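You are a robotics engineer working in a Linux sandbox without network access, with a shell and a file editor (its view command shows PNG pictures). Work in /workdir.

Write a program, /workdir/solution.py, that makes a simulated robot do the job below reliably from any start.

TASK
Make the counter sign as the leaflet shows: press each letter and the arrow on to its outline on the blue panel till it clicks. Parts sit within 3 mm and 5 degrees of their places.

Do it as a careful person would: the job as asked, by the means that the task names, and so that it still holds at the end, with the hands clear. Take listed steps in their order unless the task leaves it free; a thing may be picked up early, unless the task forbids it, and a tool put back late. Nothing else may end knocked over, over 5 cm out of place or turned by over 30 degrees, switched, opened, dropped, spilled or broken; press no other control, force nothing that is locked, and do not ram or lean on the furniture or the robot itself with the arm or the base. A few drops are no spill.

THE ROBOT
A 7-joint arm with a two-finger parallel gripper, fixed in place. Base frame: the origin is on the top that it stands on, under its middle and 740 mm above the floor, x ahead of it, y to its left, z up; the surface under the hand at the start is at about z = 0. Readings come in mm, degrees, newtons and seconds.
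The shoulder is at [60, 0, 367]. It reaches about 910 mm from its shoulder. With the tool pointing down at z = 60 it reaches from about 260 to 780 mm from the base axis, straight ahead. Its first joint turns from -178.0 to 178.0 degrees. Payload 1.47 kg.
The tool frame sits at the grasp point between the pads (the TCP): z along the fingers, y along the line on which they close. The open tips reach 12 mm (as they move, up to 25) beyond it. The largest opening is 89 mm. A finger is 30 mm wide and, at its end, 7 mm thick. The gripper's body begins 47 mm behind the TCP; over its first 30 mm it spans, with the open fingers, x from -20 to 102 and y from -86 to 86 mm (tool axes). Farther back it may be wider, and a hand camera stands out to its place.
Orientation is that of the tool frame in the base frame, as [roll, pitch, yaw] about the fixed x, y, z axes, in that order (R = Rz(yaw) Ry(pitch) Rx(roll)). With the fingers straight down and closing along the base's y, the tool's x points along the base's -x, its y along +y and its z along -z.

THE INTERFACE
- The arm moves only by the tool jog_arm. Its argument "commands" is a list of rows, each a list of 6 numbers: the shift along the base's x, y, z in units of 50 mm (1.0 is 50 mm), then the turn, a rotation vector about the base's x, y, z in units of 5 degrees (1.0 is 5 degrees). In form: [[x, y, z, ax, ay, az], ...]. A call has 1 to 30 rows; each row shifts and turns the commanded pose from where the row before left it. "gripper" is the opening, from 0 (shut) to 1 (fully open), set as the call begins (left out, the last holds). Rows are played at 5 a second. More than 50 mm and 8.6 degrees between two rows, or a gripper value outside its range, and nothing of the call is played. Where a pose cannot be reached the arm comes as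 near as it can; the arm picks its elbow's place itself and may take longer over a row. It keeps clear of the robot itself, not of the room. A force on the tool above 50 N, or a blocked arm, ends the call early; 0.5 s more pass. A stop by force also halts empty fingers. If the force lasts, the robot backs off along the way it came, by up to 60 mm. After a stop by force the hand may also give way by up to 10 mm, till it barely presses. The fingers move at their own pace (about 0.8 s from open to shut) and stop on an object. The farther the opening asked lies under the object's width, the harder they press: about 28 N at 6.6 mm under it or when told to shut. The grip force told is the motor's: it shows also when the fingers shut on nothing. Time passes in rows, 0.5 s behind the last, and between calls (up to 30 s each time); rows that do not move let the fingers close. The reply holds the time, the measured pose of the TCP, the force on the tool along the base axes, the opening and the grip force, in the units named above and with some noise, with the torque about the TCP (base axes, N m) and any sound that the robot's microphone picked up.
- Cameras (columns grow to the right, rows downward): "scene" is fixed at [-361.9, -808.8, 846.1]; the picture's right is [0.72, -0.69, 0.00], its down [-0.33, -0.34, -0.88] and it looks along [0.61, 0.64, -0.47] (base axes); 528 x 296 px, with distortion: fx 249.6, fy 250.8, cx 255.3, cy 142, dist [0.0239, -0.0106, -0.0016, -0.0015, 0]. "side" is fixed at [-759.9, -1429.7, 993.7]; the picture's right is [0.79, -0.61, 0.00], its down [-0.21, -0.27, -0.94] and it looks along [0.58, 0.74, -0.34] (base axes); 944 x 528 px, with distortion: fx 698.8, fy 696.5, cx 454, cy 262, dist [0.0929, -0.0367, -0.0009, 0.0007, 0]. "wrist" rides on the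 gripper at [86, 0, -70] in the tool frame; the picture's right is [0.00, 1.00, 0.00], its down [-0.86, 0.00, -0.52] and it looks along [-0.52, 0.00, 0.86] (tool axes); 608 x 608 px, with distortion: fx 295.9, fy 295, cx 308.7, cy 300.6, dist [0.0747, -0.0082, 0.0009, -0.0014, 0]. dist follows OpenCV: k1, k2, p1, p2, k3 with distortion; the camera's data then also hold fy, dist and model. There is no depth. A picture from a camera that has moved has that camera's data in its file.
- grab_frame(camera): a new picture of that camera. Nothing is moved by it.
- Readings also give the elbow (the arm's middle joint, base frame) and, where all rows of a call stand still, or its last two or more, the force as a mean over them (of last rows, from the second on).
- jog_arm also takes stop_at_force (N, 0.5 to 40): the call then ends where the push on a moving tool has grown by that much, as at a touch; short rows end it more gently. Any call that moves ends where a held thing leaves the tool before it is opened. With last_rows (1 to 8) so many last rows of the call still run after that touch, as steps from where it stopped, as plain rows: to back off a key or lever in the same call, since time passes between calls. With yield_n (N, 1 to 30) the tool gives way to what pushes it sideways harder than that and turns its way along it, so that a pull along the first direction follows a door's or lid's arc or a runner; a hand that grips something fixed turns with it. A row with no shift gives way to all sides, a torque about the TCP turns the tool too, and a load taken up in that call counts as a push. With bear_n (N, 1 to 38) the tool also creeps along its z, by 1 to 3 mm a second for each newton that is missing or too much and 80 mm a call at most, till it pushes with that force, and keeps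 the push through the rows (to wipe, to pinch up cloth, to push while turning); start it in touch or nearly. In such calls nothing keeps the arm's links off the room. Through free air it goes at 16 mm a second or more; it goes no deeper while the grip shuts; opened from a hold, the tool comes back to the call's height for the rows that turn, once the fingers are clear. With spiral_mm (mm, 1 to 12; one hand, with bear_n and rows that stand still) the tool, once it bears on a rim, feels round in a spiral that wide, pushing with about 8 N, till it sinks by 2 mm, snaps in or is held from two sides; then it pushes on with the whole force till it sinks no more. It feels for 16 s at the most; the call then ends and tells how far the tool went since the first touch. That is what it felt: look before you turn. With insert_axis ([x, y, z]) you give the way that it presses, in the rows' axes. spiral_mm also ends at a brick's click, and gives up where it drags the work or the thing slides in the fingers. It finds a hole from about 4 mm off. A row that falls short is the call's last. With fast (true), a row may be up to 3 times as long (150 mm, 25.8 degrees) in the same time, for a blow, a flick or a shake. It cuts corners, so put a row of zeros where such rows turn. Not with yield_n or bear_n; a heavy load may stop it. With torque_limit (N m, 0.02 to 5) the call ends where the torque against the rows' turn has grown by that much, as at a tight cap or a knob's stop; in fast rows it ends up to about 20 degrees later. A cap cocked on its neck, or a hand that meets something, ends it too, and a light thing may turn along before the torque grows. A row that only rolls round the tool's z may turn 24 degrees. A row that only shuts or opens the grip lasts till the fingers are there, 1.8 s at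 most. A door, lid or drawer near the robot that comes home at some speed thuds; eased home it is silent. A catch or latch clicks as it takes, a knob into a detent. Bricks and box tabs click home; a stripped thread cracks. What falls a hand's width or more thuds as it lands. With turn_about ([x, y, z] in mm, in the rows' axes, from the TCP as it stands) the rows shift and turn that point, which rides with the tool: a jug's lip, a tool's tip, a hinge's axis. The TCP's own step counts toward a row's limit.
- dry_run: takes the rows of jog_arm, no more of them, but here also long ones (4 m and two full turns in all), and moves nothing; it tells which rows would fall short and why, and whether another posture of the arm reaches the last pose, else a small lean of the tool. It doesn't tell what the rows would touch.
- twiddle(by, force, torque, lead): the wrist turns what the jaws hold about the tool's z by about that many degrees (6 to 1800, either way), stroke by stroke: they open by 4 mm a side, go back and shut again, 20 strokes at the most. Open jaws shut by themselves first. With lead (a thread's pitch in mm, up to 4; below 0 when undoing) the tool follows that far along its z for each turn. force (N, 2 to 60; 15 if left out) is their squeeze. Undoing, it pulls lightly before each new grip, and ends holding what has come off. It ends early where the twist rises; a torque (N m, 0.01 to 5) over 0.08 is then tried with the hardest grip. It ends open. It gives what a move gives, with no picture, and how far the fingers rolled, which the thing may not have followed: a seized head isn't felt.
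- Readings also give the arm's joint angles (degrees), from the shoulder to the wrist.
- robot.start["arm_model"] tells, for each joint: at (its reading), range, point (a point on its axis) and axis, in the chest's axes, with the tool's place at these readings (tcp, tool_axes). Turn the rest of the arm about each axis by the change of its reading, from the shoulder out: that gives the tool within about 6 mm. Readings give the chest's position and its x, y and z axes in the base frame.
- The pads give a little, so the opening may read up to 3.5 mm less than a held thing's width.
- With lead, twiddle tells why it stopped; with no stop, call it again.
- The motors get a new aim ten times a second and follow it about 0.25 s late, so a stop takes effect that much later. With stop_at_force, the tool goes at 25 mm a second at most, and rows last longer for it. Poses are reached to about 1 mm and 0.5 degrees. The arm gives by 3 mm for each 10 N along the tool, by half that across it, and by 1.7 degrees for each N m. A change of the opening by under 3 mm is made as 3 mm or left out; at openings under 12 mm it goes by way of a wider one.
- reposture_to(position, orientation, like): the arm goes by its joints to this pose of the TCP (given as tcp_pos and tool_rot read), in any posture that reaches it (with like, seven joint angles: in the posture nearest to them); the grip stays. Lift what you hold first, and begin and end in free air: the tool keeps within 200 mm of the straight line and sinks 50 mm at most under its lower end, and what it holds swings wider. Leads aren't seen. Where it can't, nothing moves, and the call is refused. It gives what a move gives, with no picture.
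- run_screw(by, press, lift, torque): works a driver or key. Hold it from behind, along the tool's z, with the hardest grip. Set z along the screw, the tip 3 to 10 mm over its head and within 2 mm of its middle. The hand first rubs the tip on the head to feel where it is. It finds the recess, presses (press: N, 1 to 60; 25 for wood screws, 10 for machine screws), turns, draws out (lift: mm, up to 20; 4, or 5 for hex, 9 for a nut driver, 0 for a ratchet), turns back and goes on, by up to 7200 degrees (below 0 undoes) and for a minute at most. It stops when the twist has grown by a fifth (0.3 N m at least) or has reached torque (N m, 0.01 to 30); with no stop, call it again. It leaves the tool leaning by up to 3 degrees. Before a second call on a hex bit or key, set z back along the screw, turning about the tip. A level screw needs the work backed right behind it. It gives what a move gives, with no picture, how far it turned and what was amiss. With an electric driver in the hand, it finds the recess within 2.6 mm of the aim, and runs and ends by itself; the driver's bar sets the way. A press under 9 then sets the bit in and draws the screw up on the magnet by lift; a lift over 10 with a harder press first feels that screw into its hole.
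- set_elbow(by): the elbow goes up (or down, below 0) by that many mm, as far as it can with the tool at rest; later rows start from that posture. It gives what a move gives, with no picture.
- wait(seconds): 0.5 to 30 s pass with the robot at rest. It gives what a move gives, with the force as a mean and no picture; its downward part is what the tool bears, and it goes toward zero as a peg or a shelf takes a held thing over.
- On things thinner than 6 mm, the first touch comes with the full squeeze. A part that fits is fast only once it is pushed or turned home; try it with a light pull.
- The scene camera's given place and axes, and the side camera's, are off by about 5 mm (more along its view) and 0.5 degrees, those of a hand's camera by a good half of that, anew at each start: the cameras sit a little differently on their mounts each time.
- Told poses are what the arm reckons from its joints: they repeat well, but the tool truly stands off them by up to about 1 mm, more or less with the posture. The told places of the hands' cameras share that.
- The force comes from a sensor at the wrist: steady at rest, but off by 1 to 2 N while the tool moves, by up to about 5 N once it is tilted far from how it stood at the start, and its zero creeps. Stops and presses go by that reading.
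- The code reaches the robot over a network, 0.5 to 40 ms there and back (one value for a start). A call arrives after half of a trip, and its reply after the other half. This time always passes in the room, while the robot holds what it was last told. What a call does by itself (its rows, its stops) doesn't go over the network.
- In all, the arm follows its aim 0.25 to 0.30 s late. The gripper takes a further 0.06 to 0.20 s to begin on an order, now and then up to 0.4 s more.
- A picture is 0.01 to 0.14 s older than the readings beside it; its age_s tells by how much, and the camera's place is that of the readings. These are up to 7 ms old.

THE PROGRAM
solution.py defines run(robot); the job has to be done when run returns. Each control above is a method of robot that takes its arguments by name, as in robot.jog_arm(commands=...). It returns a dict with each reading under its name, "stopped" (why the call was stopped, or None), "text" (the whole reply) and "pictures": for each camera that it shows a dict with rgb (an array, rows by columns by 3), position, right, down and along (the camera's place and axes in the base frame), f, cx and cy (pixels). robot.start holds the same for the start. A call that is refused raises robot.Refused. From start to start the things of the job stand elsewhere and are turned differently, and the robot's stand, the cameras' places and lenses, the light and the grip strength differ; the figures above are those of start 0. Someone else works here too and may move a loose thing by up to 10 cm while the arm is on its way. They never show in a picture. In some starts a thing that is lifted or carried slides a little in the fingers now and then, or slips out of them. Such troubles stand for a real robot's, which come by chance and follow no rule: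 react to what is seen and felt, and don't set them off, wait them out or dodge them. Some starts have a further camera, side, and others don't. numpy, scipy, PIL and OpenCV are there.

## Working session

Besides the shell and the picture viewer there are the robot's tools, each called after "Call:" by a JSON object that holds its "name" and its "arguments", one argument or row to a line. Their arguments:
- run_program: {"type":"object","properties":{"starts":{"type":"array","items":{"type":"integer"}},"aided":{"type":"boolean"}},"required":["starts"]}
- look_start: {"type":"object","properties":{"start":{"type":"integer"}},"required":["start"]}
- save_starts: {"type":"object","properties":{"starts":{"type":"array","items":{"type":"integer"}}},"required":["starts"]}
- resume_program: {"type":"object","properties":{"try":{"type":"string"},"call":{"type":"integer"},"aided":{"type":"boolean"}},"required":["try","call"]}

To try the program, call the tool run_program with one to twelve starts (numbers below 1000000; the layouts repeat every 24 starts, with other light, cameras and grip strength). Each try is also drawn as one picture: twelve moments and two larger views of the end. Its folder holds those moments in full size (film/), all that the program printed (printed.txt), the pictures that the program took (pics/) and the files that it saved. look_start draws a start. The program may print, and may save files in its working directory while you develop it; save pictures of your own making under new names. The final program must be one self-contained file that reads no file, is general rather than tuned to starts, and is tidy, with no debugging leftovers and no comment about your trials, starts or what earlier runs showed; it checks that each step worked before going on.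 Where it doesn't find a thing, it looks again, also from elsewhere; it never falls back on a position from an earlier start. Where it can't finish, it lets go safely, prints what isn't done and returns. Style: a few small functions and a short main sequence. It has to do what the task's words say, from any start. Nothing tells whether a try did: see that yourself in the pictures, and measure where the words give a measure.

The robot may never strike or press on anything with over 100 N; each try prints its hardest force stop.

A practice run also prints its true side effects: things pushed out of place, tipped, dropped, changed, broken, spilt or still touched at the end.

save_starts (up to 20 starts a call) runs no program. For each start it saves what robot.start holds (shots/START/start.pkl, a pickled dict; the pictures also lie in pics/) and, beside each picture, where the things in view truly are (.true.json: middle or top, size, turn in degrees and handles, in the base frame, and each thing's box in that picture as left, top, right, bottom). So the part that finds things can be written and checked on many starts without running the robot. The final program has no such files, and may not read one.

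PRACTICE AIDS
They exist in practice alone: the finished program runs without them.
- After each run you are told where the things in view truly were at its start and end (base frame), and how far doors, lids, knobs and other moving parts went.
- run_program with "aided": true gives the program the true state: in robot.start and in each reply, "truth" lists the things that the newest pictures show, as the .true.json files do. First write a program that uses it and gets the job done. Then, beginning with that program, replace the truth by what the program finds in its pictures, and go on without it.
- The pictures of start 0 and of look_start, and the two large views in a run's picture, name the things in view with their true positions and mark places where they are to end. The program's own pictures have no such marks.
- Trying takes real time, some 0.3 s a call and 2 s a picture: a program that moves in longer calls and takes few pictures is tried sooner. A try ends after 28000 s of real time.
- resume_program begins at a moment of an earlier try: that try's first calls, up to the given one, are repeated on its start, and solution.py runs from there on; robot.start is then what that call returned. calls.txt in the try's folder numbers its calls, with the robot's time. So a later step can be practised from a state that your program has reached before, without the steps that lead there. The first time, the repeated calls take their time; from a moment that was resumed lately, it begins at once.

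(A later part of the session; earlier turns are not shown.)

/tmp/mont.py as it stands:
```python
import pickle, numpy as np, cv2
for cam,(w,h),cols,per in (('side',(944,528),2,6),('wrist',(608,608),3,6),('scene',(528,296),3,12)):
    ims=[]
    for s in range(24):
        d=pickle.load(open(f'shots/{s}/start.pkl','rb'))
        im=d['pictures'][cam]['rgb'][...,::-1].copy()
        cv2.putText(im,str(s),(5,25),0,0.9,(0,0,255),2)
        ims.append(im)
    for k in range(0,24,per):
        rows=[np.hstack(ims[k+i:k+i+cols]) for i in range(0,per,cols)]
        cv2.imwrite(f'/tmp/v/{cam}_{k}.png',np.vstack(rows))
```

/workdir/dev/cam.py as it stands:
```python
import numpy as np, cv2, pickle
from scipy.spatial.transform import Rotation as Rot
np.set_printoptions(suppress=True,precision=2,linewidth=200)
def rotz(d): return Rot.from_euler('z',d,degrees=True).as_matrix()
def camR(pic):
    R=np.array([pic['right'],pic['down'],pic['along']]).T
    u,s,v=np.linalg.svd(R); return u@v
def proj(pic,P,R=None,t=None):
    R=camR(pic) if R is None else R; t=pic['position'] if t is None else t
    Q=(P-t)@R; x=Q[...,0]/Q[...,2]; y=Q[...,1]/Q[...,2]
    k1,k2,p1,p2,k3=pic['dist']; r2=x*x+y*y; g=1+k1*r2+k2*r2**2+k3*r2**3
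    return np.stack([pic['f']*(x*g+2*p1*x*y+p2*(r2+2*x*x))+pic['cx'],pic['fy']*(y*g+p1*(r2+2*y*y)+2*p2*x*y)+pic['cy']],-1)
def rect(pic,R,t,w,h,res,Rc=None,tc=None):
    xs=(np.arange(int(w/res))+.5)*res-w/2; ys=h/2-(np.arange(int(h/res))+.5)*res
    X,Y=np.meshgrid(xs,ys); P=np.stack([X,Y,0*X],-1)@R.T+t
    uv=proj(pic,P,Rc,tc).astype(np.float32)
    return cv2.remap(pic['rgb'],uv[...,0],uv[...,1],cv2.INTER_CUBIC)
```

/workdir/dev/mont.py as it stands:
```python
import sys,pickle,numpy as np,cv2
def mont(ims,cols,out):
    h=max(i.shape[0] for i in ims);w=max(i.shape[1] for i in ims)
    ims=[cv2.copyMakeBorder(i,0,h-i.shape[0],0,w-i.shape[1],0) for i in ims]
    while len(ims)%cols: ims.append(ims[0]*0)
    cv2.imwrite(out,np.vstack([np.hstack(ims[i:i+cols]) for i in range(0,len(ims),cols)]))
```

```bash
cd /workdir; sed -e 's/F=\[/F[/; s/M=\[[^]]*\]//; s/stopped=None//' runs/005_start1/printed.txt | cut -c1-260 | grep -v "^go \[480 150  32" | head -56; python3 -c "
import pickle
S=pickle.load(open('runs/005_start1/shots.pkl','rb'))
for s in S: print(s['tag'],[(t['centre'],t['yaw']) for t in s['truth'] if 'panel' in t['name']], s['pic']['age_s'],end='; ')
"
```

```text
[458.11  67.15 279.86] [458.4  67.  280.1]
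go [458  67 340] -> t=1.0 p=[457.3, 66.6, 340.2] rot=[179.8, 0.1, 180.0] F[0.1, 0.1, -0.2]  w=88.8 gf=0.0 q=[83.7, -34.2, -62.6, 127.0, -31.4, 72.9, -144.1] 
repost [450, 0, 300] [  0.   -13.42  -0.   135.7   -0.    57.72   0.  ] 0.0 -> t=4.5 p=[449.8, -0.4, 299.5] rot=[179.8, -0.2, 0.0] F[0.2, 0.0, 0.0]  w=88.8 gf=0.0 q=[0.9, -13.6, -0.8, 136.0, -0.4, 57.4, 0.3] 
go [300  60 250] -> t=6.0 p=[299.9, 60.4, 249.6] rot=[-179.7, 0.1, 9.9] F[0.4, -0.2, 0.0]  w=88.8 gf=0.1 q=[9.2, -42.2, 4.9, 165.3, 4.3, 56.9, 0.5] 
go [200 220 250] -> t=8.6 p=[201.3, 219.3, 251.2] rot=[179.8, 0.2, 50.1] F[0.0, 0.0, 0.2]  w=88.8 gf=0.1 q=[37.6, -40.2, 20.2, 162.5, 15.1, 57.1, -5.2] 
go [ 60 300 330] -> t=10.4 p=[59.3, 300.1, 330.6] rot=[-179.9, 0.1, 90.0] F[0.4, -0.1, -0.2]  w=88.8 gf=0.0 q=[57.2, -39.0, 27.6, 146.4, 18.2, 70.3, -17.0] 
go [200 220 250] -> t=12.3 p=[200.1, 219.2, 249.9] rot=[180.0, -0.4, 50.0] F[-0.2, 0.1, 0.0]  w=88.8 gf=0.1 q=[38.2, -40.9, 19.8, 163.3, 15.4, 56.4, -5.2] 
go [450   0 250] -> t=15.2 p=[448.7, 2.1, 250.0] rot=[-179.9, 0.1, 0.0] F[-0.1, 0.1, -0.1]  w=88.8 gf=0.0 q=[1.8, -9.3, -1.6, 140.5, -0.2, 48.8, 0.4] 
go [ 408.4 -112.7  144.7] -> t=17.2 p=[408.1, -113.4, 144.8] rot=[-179.9, -21.7, 46.7] F[0.3, -0.6, 0.0]  w=88.8 gf=0.1 q=[7.0, 1.4, -30.5, 152.5, 50.3, 27.9, -115.6] 
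go [387.4 -67.  174.7] -> t=19.7 p=[387.6, -68.0, 174.4] rot=[179.8, -22.1, 0.4] F[0.3, -0.1, 0.0]  w=88.8 gf=0.0 q=[-5.3, -15.1, 0.9, 170.9, 40.5, 2.8, -45.0] 
go [406.8 -22.8 144.7] -> t=23.0 p=[406.8, -22.2, 144.5] rot=[-180.0, -22.1, -45.2] F[0.2, 0.0, -0.1]  w=88.8 gf=0.0 q=[2.6, -3.7, -7.4, 160.0, -66.7, 15.9, 104.0] 
go [451.   -3.8 164.7] -> t=24.9 p=[451.8, -3.9, 164.7] rot=[-179.9, -21.8, -89.8] F[0.0, 0.4, 0.0]  w=88.8 gf=0.0 q=[9.1, 5.4, -1.0, 141.4, -33.6, 41.4, 125.0] 
go [492.9 -22.1 114.7] -> t=26.7 p=[492.3, -22.1, 115.4] rot=[179.9, -22.0, -133.4] F[-0.2, 0.4, 0.2]  w=88.8 gf=0.0 q=[7.8, 25.2, -4.5, 121.0, -16.6, 51.4, 149.2] 
go [405.  -21.  214.7] -> t=29.7 p=[404.7, -20.2, 214.5] rot=[-179.7, -22.1, -44.7] F[0.1, 0.1, -0.3]  w=88.8 gf=0.2 q=[9.3, -21.2, -9.2, 162.7, -42.0, 28.3, 80.6] 
go [ 409.9 -111.1   84.7] -> t=32.8 p=[409.1, -112.7, 84.3] rot=[179.8, -22.3, 46.9] F[0.6, 0.1, 0.1]  w=88.8 gf=0.0 q=[84.0, -34.8, -125.2, 152.6, -39.6, 8.7, -53.8] 
go [ 461.8 -128.2  134.7] -> t=34.9 p=[461.8, -127.9, 135.5] rot=[-179.9, -21.8, 100.0] F[-0.1, -0.1, 0.0]  w=88.8 gf=0.0 q=[86.1, -52.3, -108.6, 125.4, -38.5, 56.2, -97.7] 
go [ 497.  -109.9  154.7] -> t=36.5 p=[497.5, -110.0, 154.3] rot=[179.8, -22.0, 137.3] F[-0.2, -0.2, 0.1]  w=88.8 gf=0.0 q=[102.4, -57.3, -108.2, 109.1, -41.8, 76.1, -124.3] 
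go [ 487.6 -130.3   52. ] -> t=39.5 p=[487.7, -129.9, 52.3] rot=[-179.8, -25.2, 46.4] F[0.4, -0.4, -0.3]  w=88.8 gf=0.1 q=[98.1, -48.7, -133.6, 135.3, -43.7, 11.4, -49.9] 
go [ 433.1 -188.9   52. ] -> t=40.5 p=[432.4, -188.6, 52.0] rot=[-179.9, -25.1, 47.2] F[0.1, -0.3, -0.4]  w=88.8 gf=0.0 q=[81.9, -50.0, -129.5, 137.7, -44.2, 17.4, -61.5] 
go [385.2 -34.9  52. ] -> t=41.8 p=[385.0, -35.9, 52.5] rot=[179.6, -24.8, 47.3] F[0.5, -0.4, 0.1]  w=88.8 gf=0.2 q=[114.6, -31.9, -150.4, 160.3, -43.1, -14.1, -44.7] 
go [330.7 -93.4  52. ] -> t=42.8 p=[331.1, -92.3, 52.4] rot=[180.0, -25.1, 47.0] F[0.4, -0.1, -0.3]  w=88.8 gf=0.0 q=[84.3, -34.4, -142.0, 162.2, -56.0, -4.1, -52.7] 
go [480 150 120] -> t=45.6 p=[480.4, 148.6, 119.6] rot=[180.0, 0.2, 19.9] F[0.1, 0.3, 0.2]  w=88.8 gf=0.0 q=[154.8, -24.6, -137.1, 132.3, -31.1, 33.3, 22.0] 
touch 1.0 t=52.5 p=[480.0, 151.2, 24.3] rot=[180.0, 0.2, 19.9] F[0.0, 0.2, 0.3]  w=88.8 gf=0.1 q=[153.9, -45.9, -139.2, 125.8, -61.9, 32.1, 42.9] 
touch 0.8 t=57.7 p=[479.3, 150.3, 30.4] rot=[-180.0, -0.3, 19.9] F[0.0, 0.2, 0.1]  w=70.8 gf=0.0 q=[152.9, -44.8, -138.4, 126.8, -61.9, 31.9, 42.9] 
touch 0.66 t=62.5 p=[480.8, 149.5, 33.1] rot=[179.9, 0.2, 19.9] F[0.1, -0.2, 0.9]  w=59.2 gf=0.1 q=[152.5, -44.8, -137.7, 126.4, -60.8, 33.0, 41.9] 
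touch 0.58 t=67.5 p=[480.1, 150.5, 34.7] rot=[-179.8, 0.0, 20.3] F[0.1, 0.2, 0.0]  w=51.2 gf=0.0 q=[152.0, -44.7, -137.2, 126.7, -61.0, 32.8, 41.5] 
touch 0.45 t=72.4 p=[480.2, 149.5, 36.2] rot=[-179.9, -0.1, 19.9] F[1.5, 1.0, 2.5]  w=40.0 gf=0.3 q=[151.7, -44.4, -137.0, 126.9, -61.0, 32.9, 42.0] 
touch 0.3 t=77.2 p=[479.7, 150.2, 37.0] rot=[-179.9, 0.0, 20.1] F[0.2, 0.4, 0.2]  w=27.2 gf=0.0 q=[151.5, -44.4, -136.6, 126.9, -61.1, 33.2, 41.9] 
touch 0.15 t=82.1 p=[480.2, 149.4, 37.3] rot=[-179.9, 0.0, 20.1] F[0.3, 0.7, 0.4]  w=13.2 gf=0.2 q=[151.2, -44.6, -136.5, 126.9, -61.2, 33.4, 41.9] 
touch 0.0 t=86.9 p=[479.5, 151.0, 36.3] rot=[179.7, 0.0, 19.7] F[0.4, 0.5, 0.0]  w=0.0 gf=21.5 q=[151.7, -44.6, -136.6, 126.8, -61.7, 33.6, 43.1] 
t: 85.9
tcp_pos: [479.2, 152.1, 36.4]
tool_rot: [179.7, 0.0, 19.7]
force: [-0.9, 0.0, 2.1]
moment: [-0.09, 0.04, 0.0]
gripper_width: 0.0
gripper_force: 21.4
joint angles: [151.8, -44.7, -136.6, 126.7, -61.7, 33.6, 43.1]
elbow: [283.0, -78.0, 549.0]
joints allow a turn about the tool's z of: [150.0, -220.0]
chest position: [-0.1, 0.1, 367.1]
chest axes: [[1.0, 0.0, 0.0], [0.0, 1.0, 0.0], [0.0, 0.0, 1.0]]
stopped in row 2: the force on the tool changed by as much as was asked; the commanded pose now lies on the row's line, as far along as the tool got
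go [480 150 150] -> t=88.2 p=[479.8, 149.2, 149.7] rot=[-179.9, 0.2, 20.2] F[0.2, 0.5, -0.1]  w=62.0 gf=0.0 q=[135.2, -30.6, -115.6, 131.0, -42.0, 43.2, 29.3] 
0 28 [189, 70, 35] (array([   5.24,   18.77,    5.95,  164.24, -146.78,    3.49,  129.7 ]), np.float64(0.003329778377537826)) every row is in reach
0 28 [226, 0, 35] (array([-27.67,  22.93,  37.3 , 181.  ,  35.93, -23.72, -54.18]), np.float64(0.035645907534335594)) every row is in reach
0 118 [189, 70, 35] (array([   5.24,   18.77,    5.95,  164.24, -146.78,    3.49,   39.7 ]), np.float64(0.0033297570411735694)) would fall short: row 12, 13 (row 12: the arm would meet the robot's body; short by 3.0 mm and 1.0 degrees; no clear posture reaches
0 118 [226, 0, 35] (array([ -27.67,   22.93,   37.3 ,  181.  ,   35.93,  -23.72, -144.18]), np.float64(0.035645923313911046)) every row is in reach
-10 28 [189, 70, 35] (array([  6.65,  15.05,  -0.73, 173.16, -73.43,   3.72,  51.62]), np.float64(0.0015236339684618965)) every row is in reach
-10 28 [226, 0, 35] (array([-14.33,  14.44,  -0.52, 170.78, -72.33,   6.99,  29.79]), np.float64(0.0011415138612877373)) every row is in reach
-10 118 [189, 70, 35] (array([  50.18,   15.03,    0.71,  173.12,   73.66,    3.83, -141.04]), np.float64(0.0015088806393363267)) would fall short: row 13 (row 13: the arm would meet the robot's body; short by 14.0 mm and 4.0 degrees; no clear posture reaches 
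-10 118 [226, 0, 35] (array([-14.33,  14.44,  -0.52, 170.78, -72.33,   6.99, -60.21]), np.float64(0.001141524452117664)) every row is in reach
-20 28 [189, 70, 35] (array([ 28.52,  12.7 ,   0.01, 172.83,   0.61,  14.47,  -0.09]), np.float64(0.00013774882859651465)) every row is in reach
-20 28 [226, 0, 35] (array([  0.74,  13.84,  -0.39, 169.18, -31.92,  17.33,   4.51]), np.float64(0.00034694102224849495)) every row is in reach
-20 118 [189, 70, 35] (array([ 28.52,  12.7 ,   0.01, 172.83,   0.61,  14.47, -90.09]), np.float64(0.00013774666776105376)) every row is in reach
-20 118 [226, 0, 35] (array([  0.74,  13.84,  -0.39, 169.18, -31.92,  17.33, -85.49]), np.float64(0.00034697778199478554)) every row is in reach
in0 [([451.0, -67.0, 9.0], 137.0)] 0.051; in1 [([451.0, -67.0, 9.0], 137.0)] 0.045; in2 [([451.0, -67.0, 9.0], 137.0)] 0.025; in3 [([451.0, -67.0, 9.0], 137.0)] 0.049; pan [([451.0, -67.0, 9.0], 137.0)] 0.029; pan [([451.0, -67.0, 9.0], 137.0)] 0.052; pan [([451.0, -67.0, 9.0], 137.0)] 0.037; pan [([451.0, -67.0, 9.0], 137.0)] 0.045; pan [([451.0, -67.0, 9.0], 137.0)] 0.022; pan [([451.0, -67.0, 9.0], 137.0)] 0.031; pan [([458.0, -53.0, 9.0], 138.0)] 0.04; pan [([494.0, 23.0, 9.0], 142.0)] 0.05; pan [([494.0, 23.0, 9.0], 142.0)] 0.051; pan [([494.0, 23.0, 9.0], 142.0)] 0.027; pan [([494.0, 23.0, 9.0], 142.0)] 0.039; pan [([494.0, 23.0, 9.0], 142.0)] 0.05; pan [([494.0, 23.0, 9.0], 142.0)] 0.029; g1.00 [([494.0, 23.0, 9.0], 142.0)] 0.034; g0.80 [([494.0, 23.0, 9.0], 142.0)] 0.034; g0.66 [([494.0, 23.0, 9.0], 142.0)] 0.044; g0.58 [([494.0, 23.0, 9.0], 142.0)] 0.053; g0.45 [([494.0, 23.0, 9.0], 142.0)] 0.036; g0.30 [([494.0, 23.0, 9.0], 142.0)] 0.039; g0.15 [([494.0, 23.0, 9.0], 142.0)] 0.039; g0.00 [([494.0, 23.0, 9.0], 142.0)] 0.042; 
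```

```bash
cd /workdir; python3 -c "
import sys;sys.path.insert(0,'dev')
from mont import *
S=pickle.load(open('runs/005_start1/shots.pkl','rb'))
mont([cv2.resize(s['pic']['rgb'][...,::-1],None,fx=.6,fy=.6,interpolation=cv2.INTER_AREA) for s in S[:20]],5,'/tmp/v/b.png')
"
```

```text
(no output)
```

View /tmp/v/b.png

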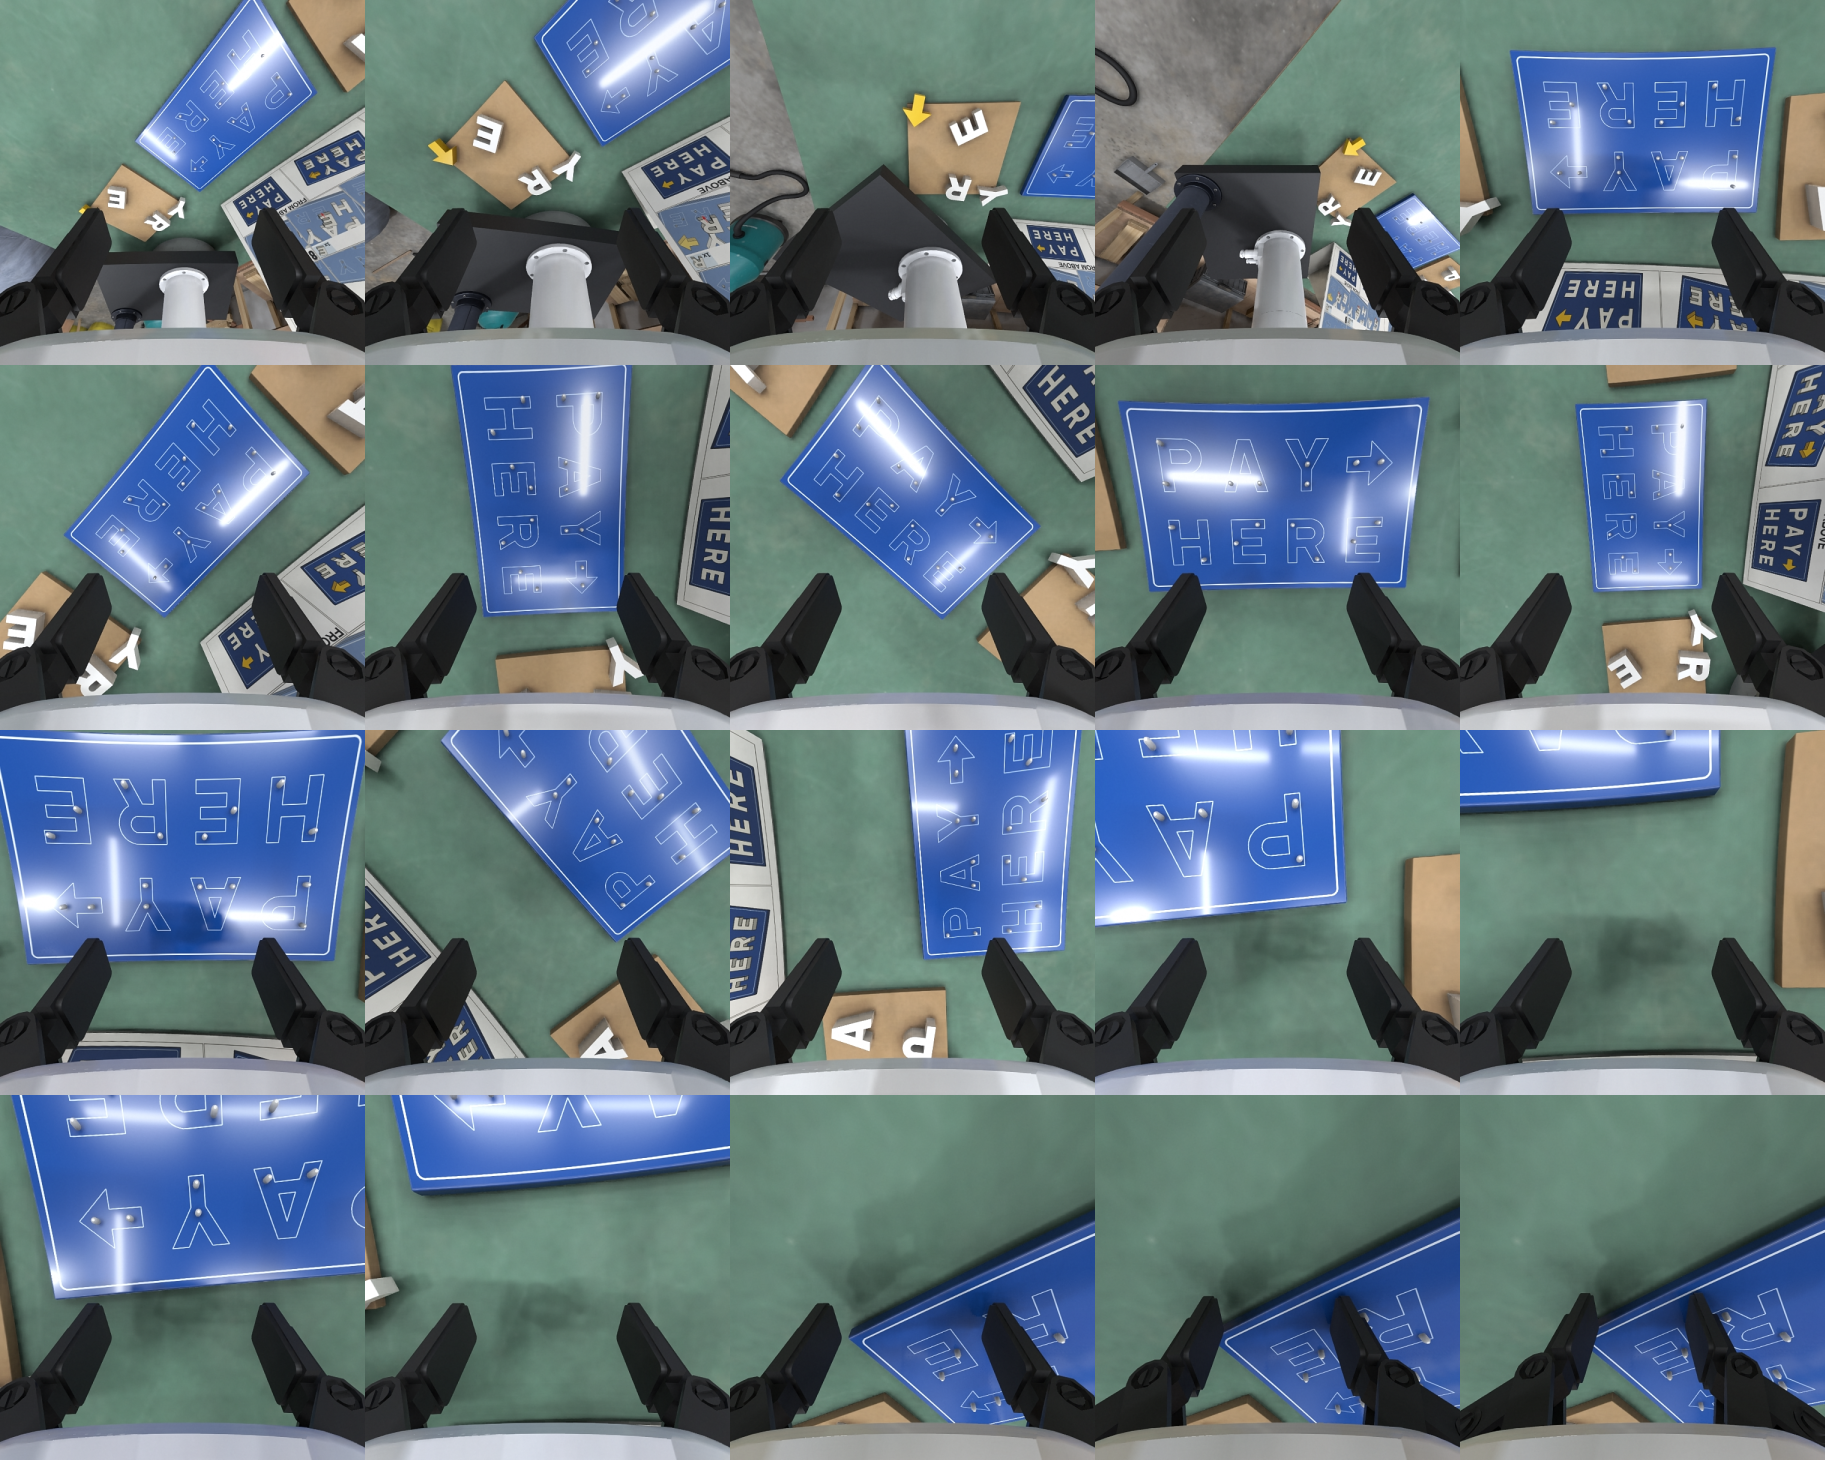

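```bash
cd /workdir; cat > dev/fitpanel.py <<'E'
import sys;sys.path.insert(0,'dev')
from cam import *
from scipy.optimize import least_squares
from scipy.ndimage import map_coordinates, gaussian_filter
S=[s for s in pickle.load(open('runs/005_start1/shots.pkl','rb')) if s['tag']=='pan']
S=[S[i] for i in (0,1,2,3,4,6,7,8,9,11)]+pickle.load(open('runs/004_start0/shots.pkl','rb'))[7:11]
def arc(cx,cy,r,a0,a1,n): return [(cx+r*np.cos(a),cy+r*np.sin(a)) for a in np.radians(np.linspace(a0,a1,n))]
G={'P':[[(-21,-26),(-10,-26),(-10,-7)]+arc(4.5,9.5,16.5,-90,90,7)+[(-21,26)],[(-10,3),(-10,16)]+arc(4.5,9.5,6.5,90,-90,5)],
'A':[[(-24,-26),(-12,-26),(-8.5,-16),(8.5,-16),(12,-26),(24,-26),(7,26),(-7,26)],[(-6,-7),(0,13),(6,-7)]],
'Y':[[(-5.5,-26),(5.5,-26),(5.5,-4),(23,26),(10,26),(0,7),(-10,26),(-23,26),(-5.5,-4)]],
'>':[[(-23.5,-7.5),(0,-7.5),(0,-23),(23.5,0),(0,23),(0,7.5),(-23.5,7.5)]],
'H':[[(-21,-26),(-10,-26),(-10,-5),(10,-5),(10,-26),(21,-26),(21,26),(10,26),(10,5),(-10,5),(-10,26),(-21,26)]],
'E':[[(-19,-26),(19,-26),(19,-16),(-8,-16),(-8,-5),(15,-5),(15,5),(-8,5),(-8,16),(19,16),(19,26),(-19,26)]],
'R':[[(-22,-26),(-11,-26),(-11,-7),(-1,-7),(9,-26),(22,-26),(11,-5)]+arc(3.5,9.5,16.5,-45,90,6)+[(-22,26)],[(-11,3),(-11,16)]+arc(3.5,9.5,6.5,90,-90,5)]}
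slots=[('P',-99,39),('A',-35,39),('Y',29,39),('>',93,39),('H',-99,-40),('E',-35,-40),('R',29,-40),('E',93,-40)]
loops=[np.array(l,float)+(x,y) for k,x,y in slots for l in G[k]]; names=[k for k,x,y in slots for l in G[k]]
loops.append(np.array([(-139,-89),(139,-89),(139,89),(-139,89.)])); names.append('border')
V=np.vstack(loops); off=np.cumsum([0]+[len(l) for l in loops])
I=[];J=[];T=[]
for li,l in enumerate(loops):
    for i in range(len(l)):
        j=(i+1)%len(l); L=np.linalg.norm(l[j]-l[i]); m=8 if names[li]=='border' else 1.5
        for t in np.linspace(m/L,1-m/L,max(2,int(L/(6 if m==8 else 2)))): I.append(off[li]+i);J.append(off[li]+j);T.append(t)
I,J,T=np.array(I),np.array(J),np.array(T)[:,None]
def pts(V): return np.c_[V[I]*(1-T)+V[J]*T,np.zeros(len(I))]
poses=[]
for s in S:
    t=[t for t in s['truth'] if 'panel' in t['name']][0]; Rp=rotz(t['yaw']); tp=np.array([*t['centre'][:2],12.])
    poses.append(np.r_[Rot.from_matrix(Rp.T@camR(s['pic'])).as_rotvec(),Rp.T@(s['pic']['position']-tp)])
    s['g']=gaussian_filter(s['pic']['rgb'][...,0].astype(float)+0.5*s['pic']['rgb'][...,1],0.7)
poses=np.array(poses)
def pr(s,po,P): return proj(s['pic'],P,Rot.from_rotvec(po[:3]).as_matrix(),po[3:])
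def measure(s,po,V,reach):
    P=pts(V); d=np.c_[V[J]-V[I],np.zeros(len(I))]; uv=pr(s,po,P); t=pr(s,po,P+1e-3*d)-uv; n=t[:,::-1]*[1,-1]; n/=np.linalg.norm(n,axis=1)[:,None]
    o=np.arange(-reach-3,reach+3.01,.25); Q=uv[:,None]+o[:,None]*n[:,None]
    p=map_coordinates(s['g'],[Q[...,1],Q[...,0]],order=3,cval=np.nan,prefilter=False)
    r=p[:,12:-12]-.5*(p[:,:-24]+p[:,24:]); r=np.nan_to_num(r); k=r.argmax(1).clip(1,r.shape[1]-2); i=np.arange(len(k))
    dd=.5*(r[i,k-1]-r[i,k+1])/(r[i,k-1]-2*r[i,k]+r[i,k+1]-1e-9)
    ok=(r[i,k]>25)&(abs(dd)<1)
    return ok,uv+((k+dd)*.25-reach)[:,None]*n,n
for it,reach in enumerate((9,7,5,4,3,2,2,2,2)):
    M=[measure(s,po,V,reach) for s,po in zip(S,poses)]
    for rep in range(3):
        for k,(s,(ok,m,n)) in enumerate(zip(S,M)):
            P=pts(V)[ok]; poses[k]=least_squares(lambda po:((pr(s,po,P)-m[ok])*n[ok]).sum(1),poses[k],loss='cauchy',f_scale=reach/6,x_scale=[.01]*3+[1]*3).x
        if it<1: continue
        V0=V.copy()
        # back-project to plane, fit vertices
        obs=[]
        for s,po,(ok,m,n) in zip(S,poses,M):
            pic=s['pic'];K=np.array([[pic['f'],0,pic['cx']],[0,pic['fy'],pic['cy']],[0,0,1]])
            u=cv2.undistortPoints(m[ok][:,None],K,pic['dist'])[:,0]; d=np.c_[u,np.ones(len(u))]@Rot.from_rotvec(po[:3]).as_matrix().T
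            X=po[3:]+d*(-po[5]/d[:,2])[:,None]; obs.append(np.c_[np.flatnonzero(ok),X[:,:2]])
        obs=np.vstack(obs); ii=obs[:,0].astype(int)
        for _ in range(4):
            d=V[J[ii]]-V[I[ii]]; n=d[:,::-1]*[1,-1]/np.linalg.norm(d,axis=1)[:,None]
            r=((obs[:,1:]-pts(V)[ii,:2])*n).sum(1); w=1/np.sqrt(1+(r/(reach*.1))**2)
            A=np.zeros((len(ii),len(V),2)); A[np.arange(len(ii)),I[ii]]=n*(1-T[ii]); A[np.arange(len(ii)),J[ii]]=n*T[ii]; A=A.reshape(len(ii),-1)*w[:,None]
            V=V+np.linalg.solve(A.T@A+.5*np.eye(A.shape[1]),A.T@(r*w)).reshape(-1,2)
    if it: print(it,np.median(abs(r)),len(r))
# scale from told camera places
k=slice(0,5); C=np.array([s['pic']['position'] for s in S[k]]); Pp=poses[k,3:]
print('scale',np.linalg.norm(C-C.mean(0))/np.linalg.norm(Pp-Pp.mean(0)))
B=V[off[-2]:]; V=V-B.mean(0); a=np.arctan2(*(B[1]-B[0]+B[2]-B[3])[::-1]); V=V@rotz(np.degrees(a))[:2,:2]
for li,nm in enumerate(names):
    l=V[off[li]:off[li+1]]
    if li==0 or names[li-1]!=nm: c=(l.min(0)+l.max(0))/2; print(nm,'centre',c,'size',np.ptp(l,axis=0))
    print('   ',[tuple(x) for x in (l-c).round(1).tolist()])
E
python3 dev/fitpanel.py
```

```text
1 0.06420480732166417 9980
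2 0.04708770602313935 9913
3 0.04341840650974739 9832
4 0.04052669077813636 9799
5 0.03704936586705507 9710
6 0.035876911011143583 9691
7 0.03501927901007684 9686
8 0.03423951059350094 9683
scale 0.9372751027942723
P centre [-96.26  39.79] size [41.16 50.  ]
    [(-20.5, -25.0), (-9.9, -25.0), (-9.9, -7.2), (7.1, -7.1), (13.5, -4.1), (18.4, 1.2), (20.6, 9.1), (18.3, 16.7), (14.5, 21.2), (7.7, 25.0), (-20.6, 25.0)]
    [(-9.9, 2.6), (-9.9, 15.4), (5.9, 15.4), (9.2, 12.5), (10.2, 8.6), (8.7, 4.6), (5.5, 2.7)]
A centre [-32.38  39.83] size [45.82 49.99]
    [(-22.9, -25.0), (-11.6, -25.0), (-8.4, -15.0), (8.4, -15.1), (11.5, -24.9), (22.9, -25.0), (6.5, 25.0), (-6.4, 25.0)]
    [(-5.9, -6.8), (0.0, 12.4), (5.8, -6.7)]
Y centre [31.76 39.87] size [43.2  50.02]
    [(-5.4, -25.0), (5.4, -25.0), (5.4, -3.7), (21.6, 24.9), (9.0, 25.0), (0.0, 7.2), (-8.9, 25.0), (-21.6, 25.0), (-5.4, -3.7)]
> centre [96.37 40.04] size [45.29 42.14]
    [(-22.6, -7.2), (0.5, -7.3), (0.5, -21.1), (22.6, -0.1), (0.5, 21.1), (0.4, 7.0), (-22.6, 7.0)]
H centre [-96.5  -39.71] size [40.62 50.01]
    [(-20.3, -24.9), (-9.6, -24.9), (-9.6, -4.6), (9.8, -4.6), (9.8, -25.0), (20.3, -24.9), (20.3, 25.0), (9.8, 25.0), (9.8, 4.6), (-9.6, 4.6), (-9.6, 24.9), (-20.3, 25.0)]
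E centre [-32.39 -39.69] size [36.5  49.96]
    [(-18.2, -25.0), (18.2, -25.0), (18.2, -14.9), (-7.7, -14.9), (-7.7, -4.6), (14.3, -4.6), (14.3, 4.6), (-7.7, 4.6), (-7.7, 14.8), (18.3, 14.8), (18.2, 25.0), (-18.3, 25.0)]
R centre [ 32.5  -39.74] size [42.05 50.08]
    [(-21.0, -24.9), (-10.5, -24.9), (-10.5, -7.1), (-1.2, -7.1), (8.6, -25.0), (21.0, -24.9), (10.5, -5.7), (15.7, -1.9), (19.2, 4.6), (19.6, 11.8), (16.7, 18.5), (11.8, 22.9), (5.7, 25.0), (-21.0, 25.0)]
    [(-10.5, 2.7), (-10.4, 15.3), (5.1, 15.2), (8.0, 13.3), (9.7, 9.3), (8.4, 4.9), (5.1, 2.6)]
E centre [ 96.1  -39.74] size [36.83 50.04]
    [(-18.4, -25.0), (18.4, -25.0), (18.3, -14.9), (-7.9, -14.9), (-7.8, -4.6), (14.4, -4.6), (14.3, 4.6), (-7.8, 4.7), (-7.8, 14.9), (18.4, 14.9), (18.4, 25.0), (-18.4, 25.0)]
border centre [0. 0.] size [280.1  178.73]
    [(-140.0, -89.1), (139.9, -89.4), (140.0, 89.4), (-140.0, 89.1)]
```

```bash
cd /workdir; cat >> dev/fitpanel.py <<'E'
for s,po in zip(S,poses):
    t=[t for t in s['truth'] if 'panel' in t['name']][0]; Rp=rotz(t['yaw']); tp=np.array([*t['centre'][:2],12.])
    print(Rp.T@(s['pic']['position']-tp),po[3:],(Rot.from_matrix(Rp.T@camR(s['pic']))*Rot.from_rotvec(po[:3]).inv()).as_rotvec(degrees=True))
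E
python3 dev/fitpanel.py | tail -14
```

```text
[ -0.03   9.13 229.6 ] [ -6.38  12.89 228.41] [-0.24  0.21  0.52]
[  7.4    7.31 259.9 ] [  5.23  11.11 258.87] [-0.21  0.37  0.55]
[  9.33  -0.18 230.  ] [ 10.6    1.18 228.7 ] [-0.12  0.3   0.63]
[  5.67  -5.93 249.5 ] [  7.1   -9.49 248.84] [-0.02  0.27  0.62]
[  1.21  -5.84 200.8 ] [  0.    -2.29 199.09] [0.1  0.12 0.57]
[ -3.49  23.9  169.7 ] [ -7.25  18.31 167.37] [-0.26  0.06 -0.46]
[-26.04 103.01 220.7 ] [-24.49 104.97 219.56] [-0.29 -0.17  0.34]
[-29.84  99.27 239.5 ] [-28.03  98.41 238.92] [-0.15 -0.24  0.3 ]
[-93.27  76.5  140.5 ] [-94.6   65.17 150.6 ] [-4.27 -0.77  0.01]
[ 46.83  64.64 140.  ] [ 46.83  64.12 143.43] [-0.16  0.19  0.3 ]
[  4.25 -42.   179.  ] [  5.97 -42.29 180.61] [-0.21 -0.17  0.77]
[  3.77 -41.35 128.  ] [  5.8  -41.45 128.84] [-0.22 -0.2   0.78]
[-65.9  -51.62 128.3 ] [-64.77 -51.27 129.08] [-0.21 -0.27  0.86]
[ 73.5 -34.1 127.7] [ 76.41 -34.84 128.42] [-0.22 -0.22  0.75]
```

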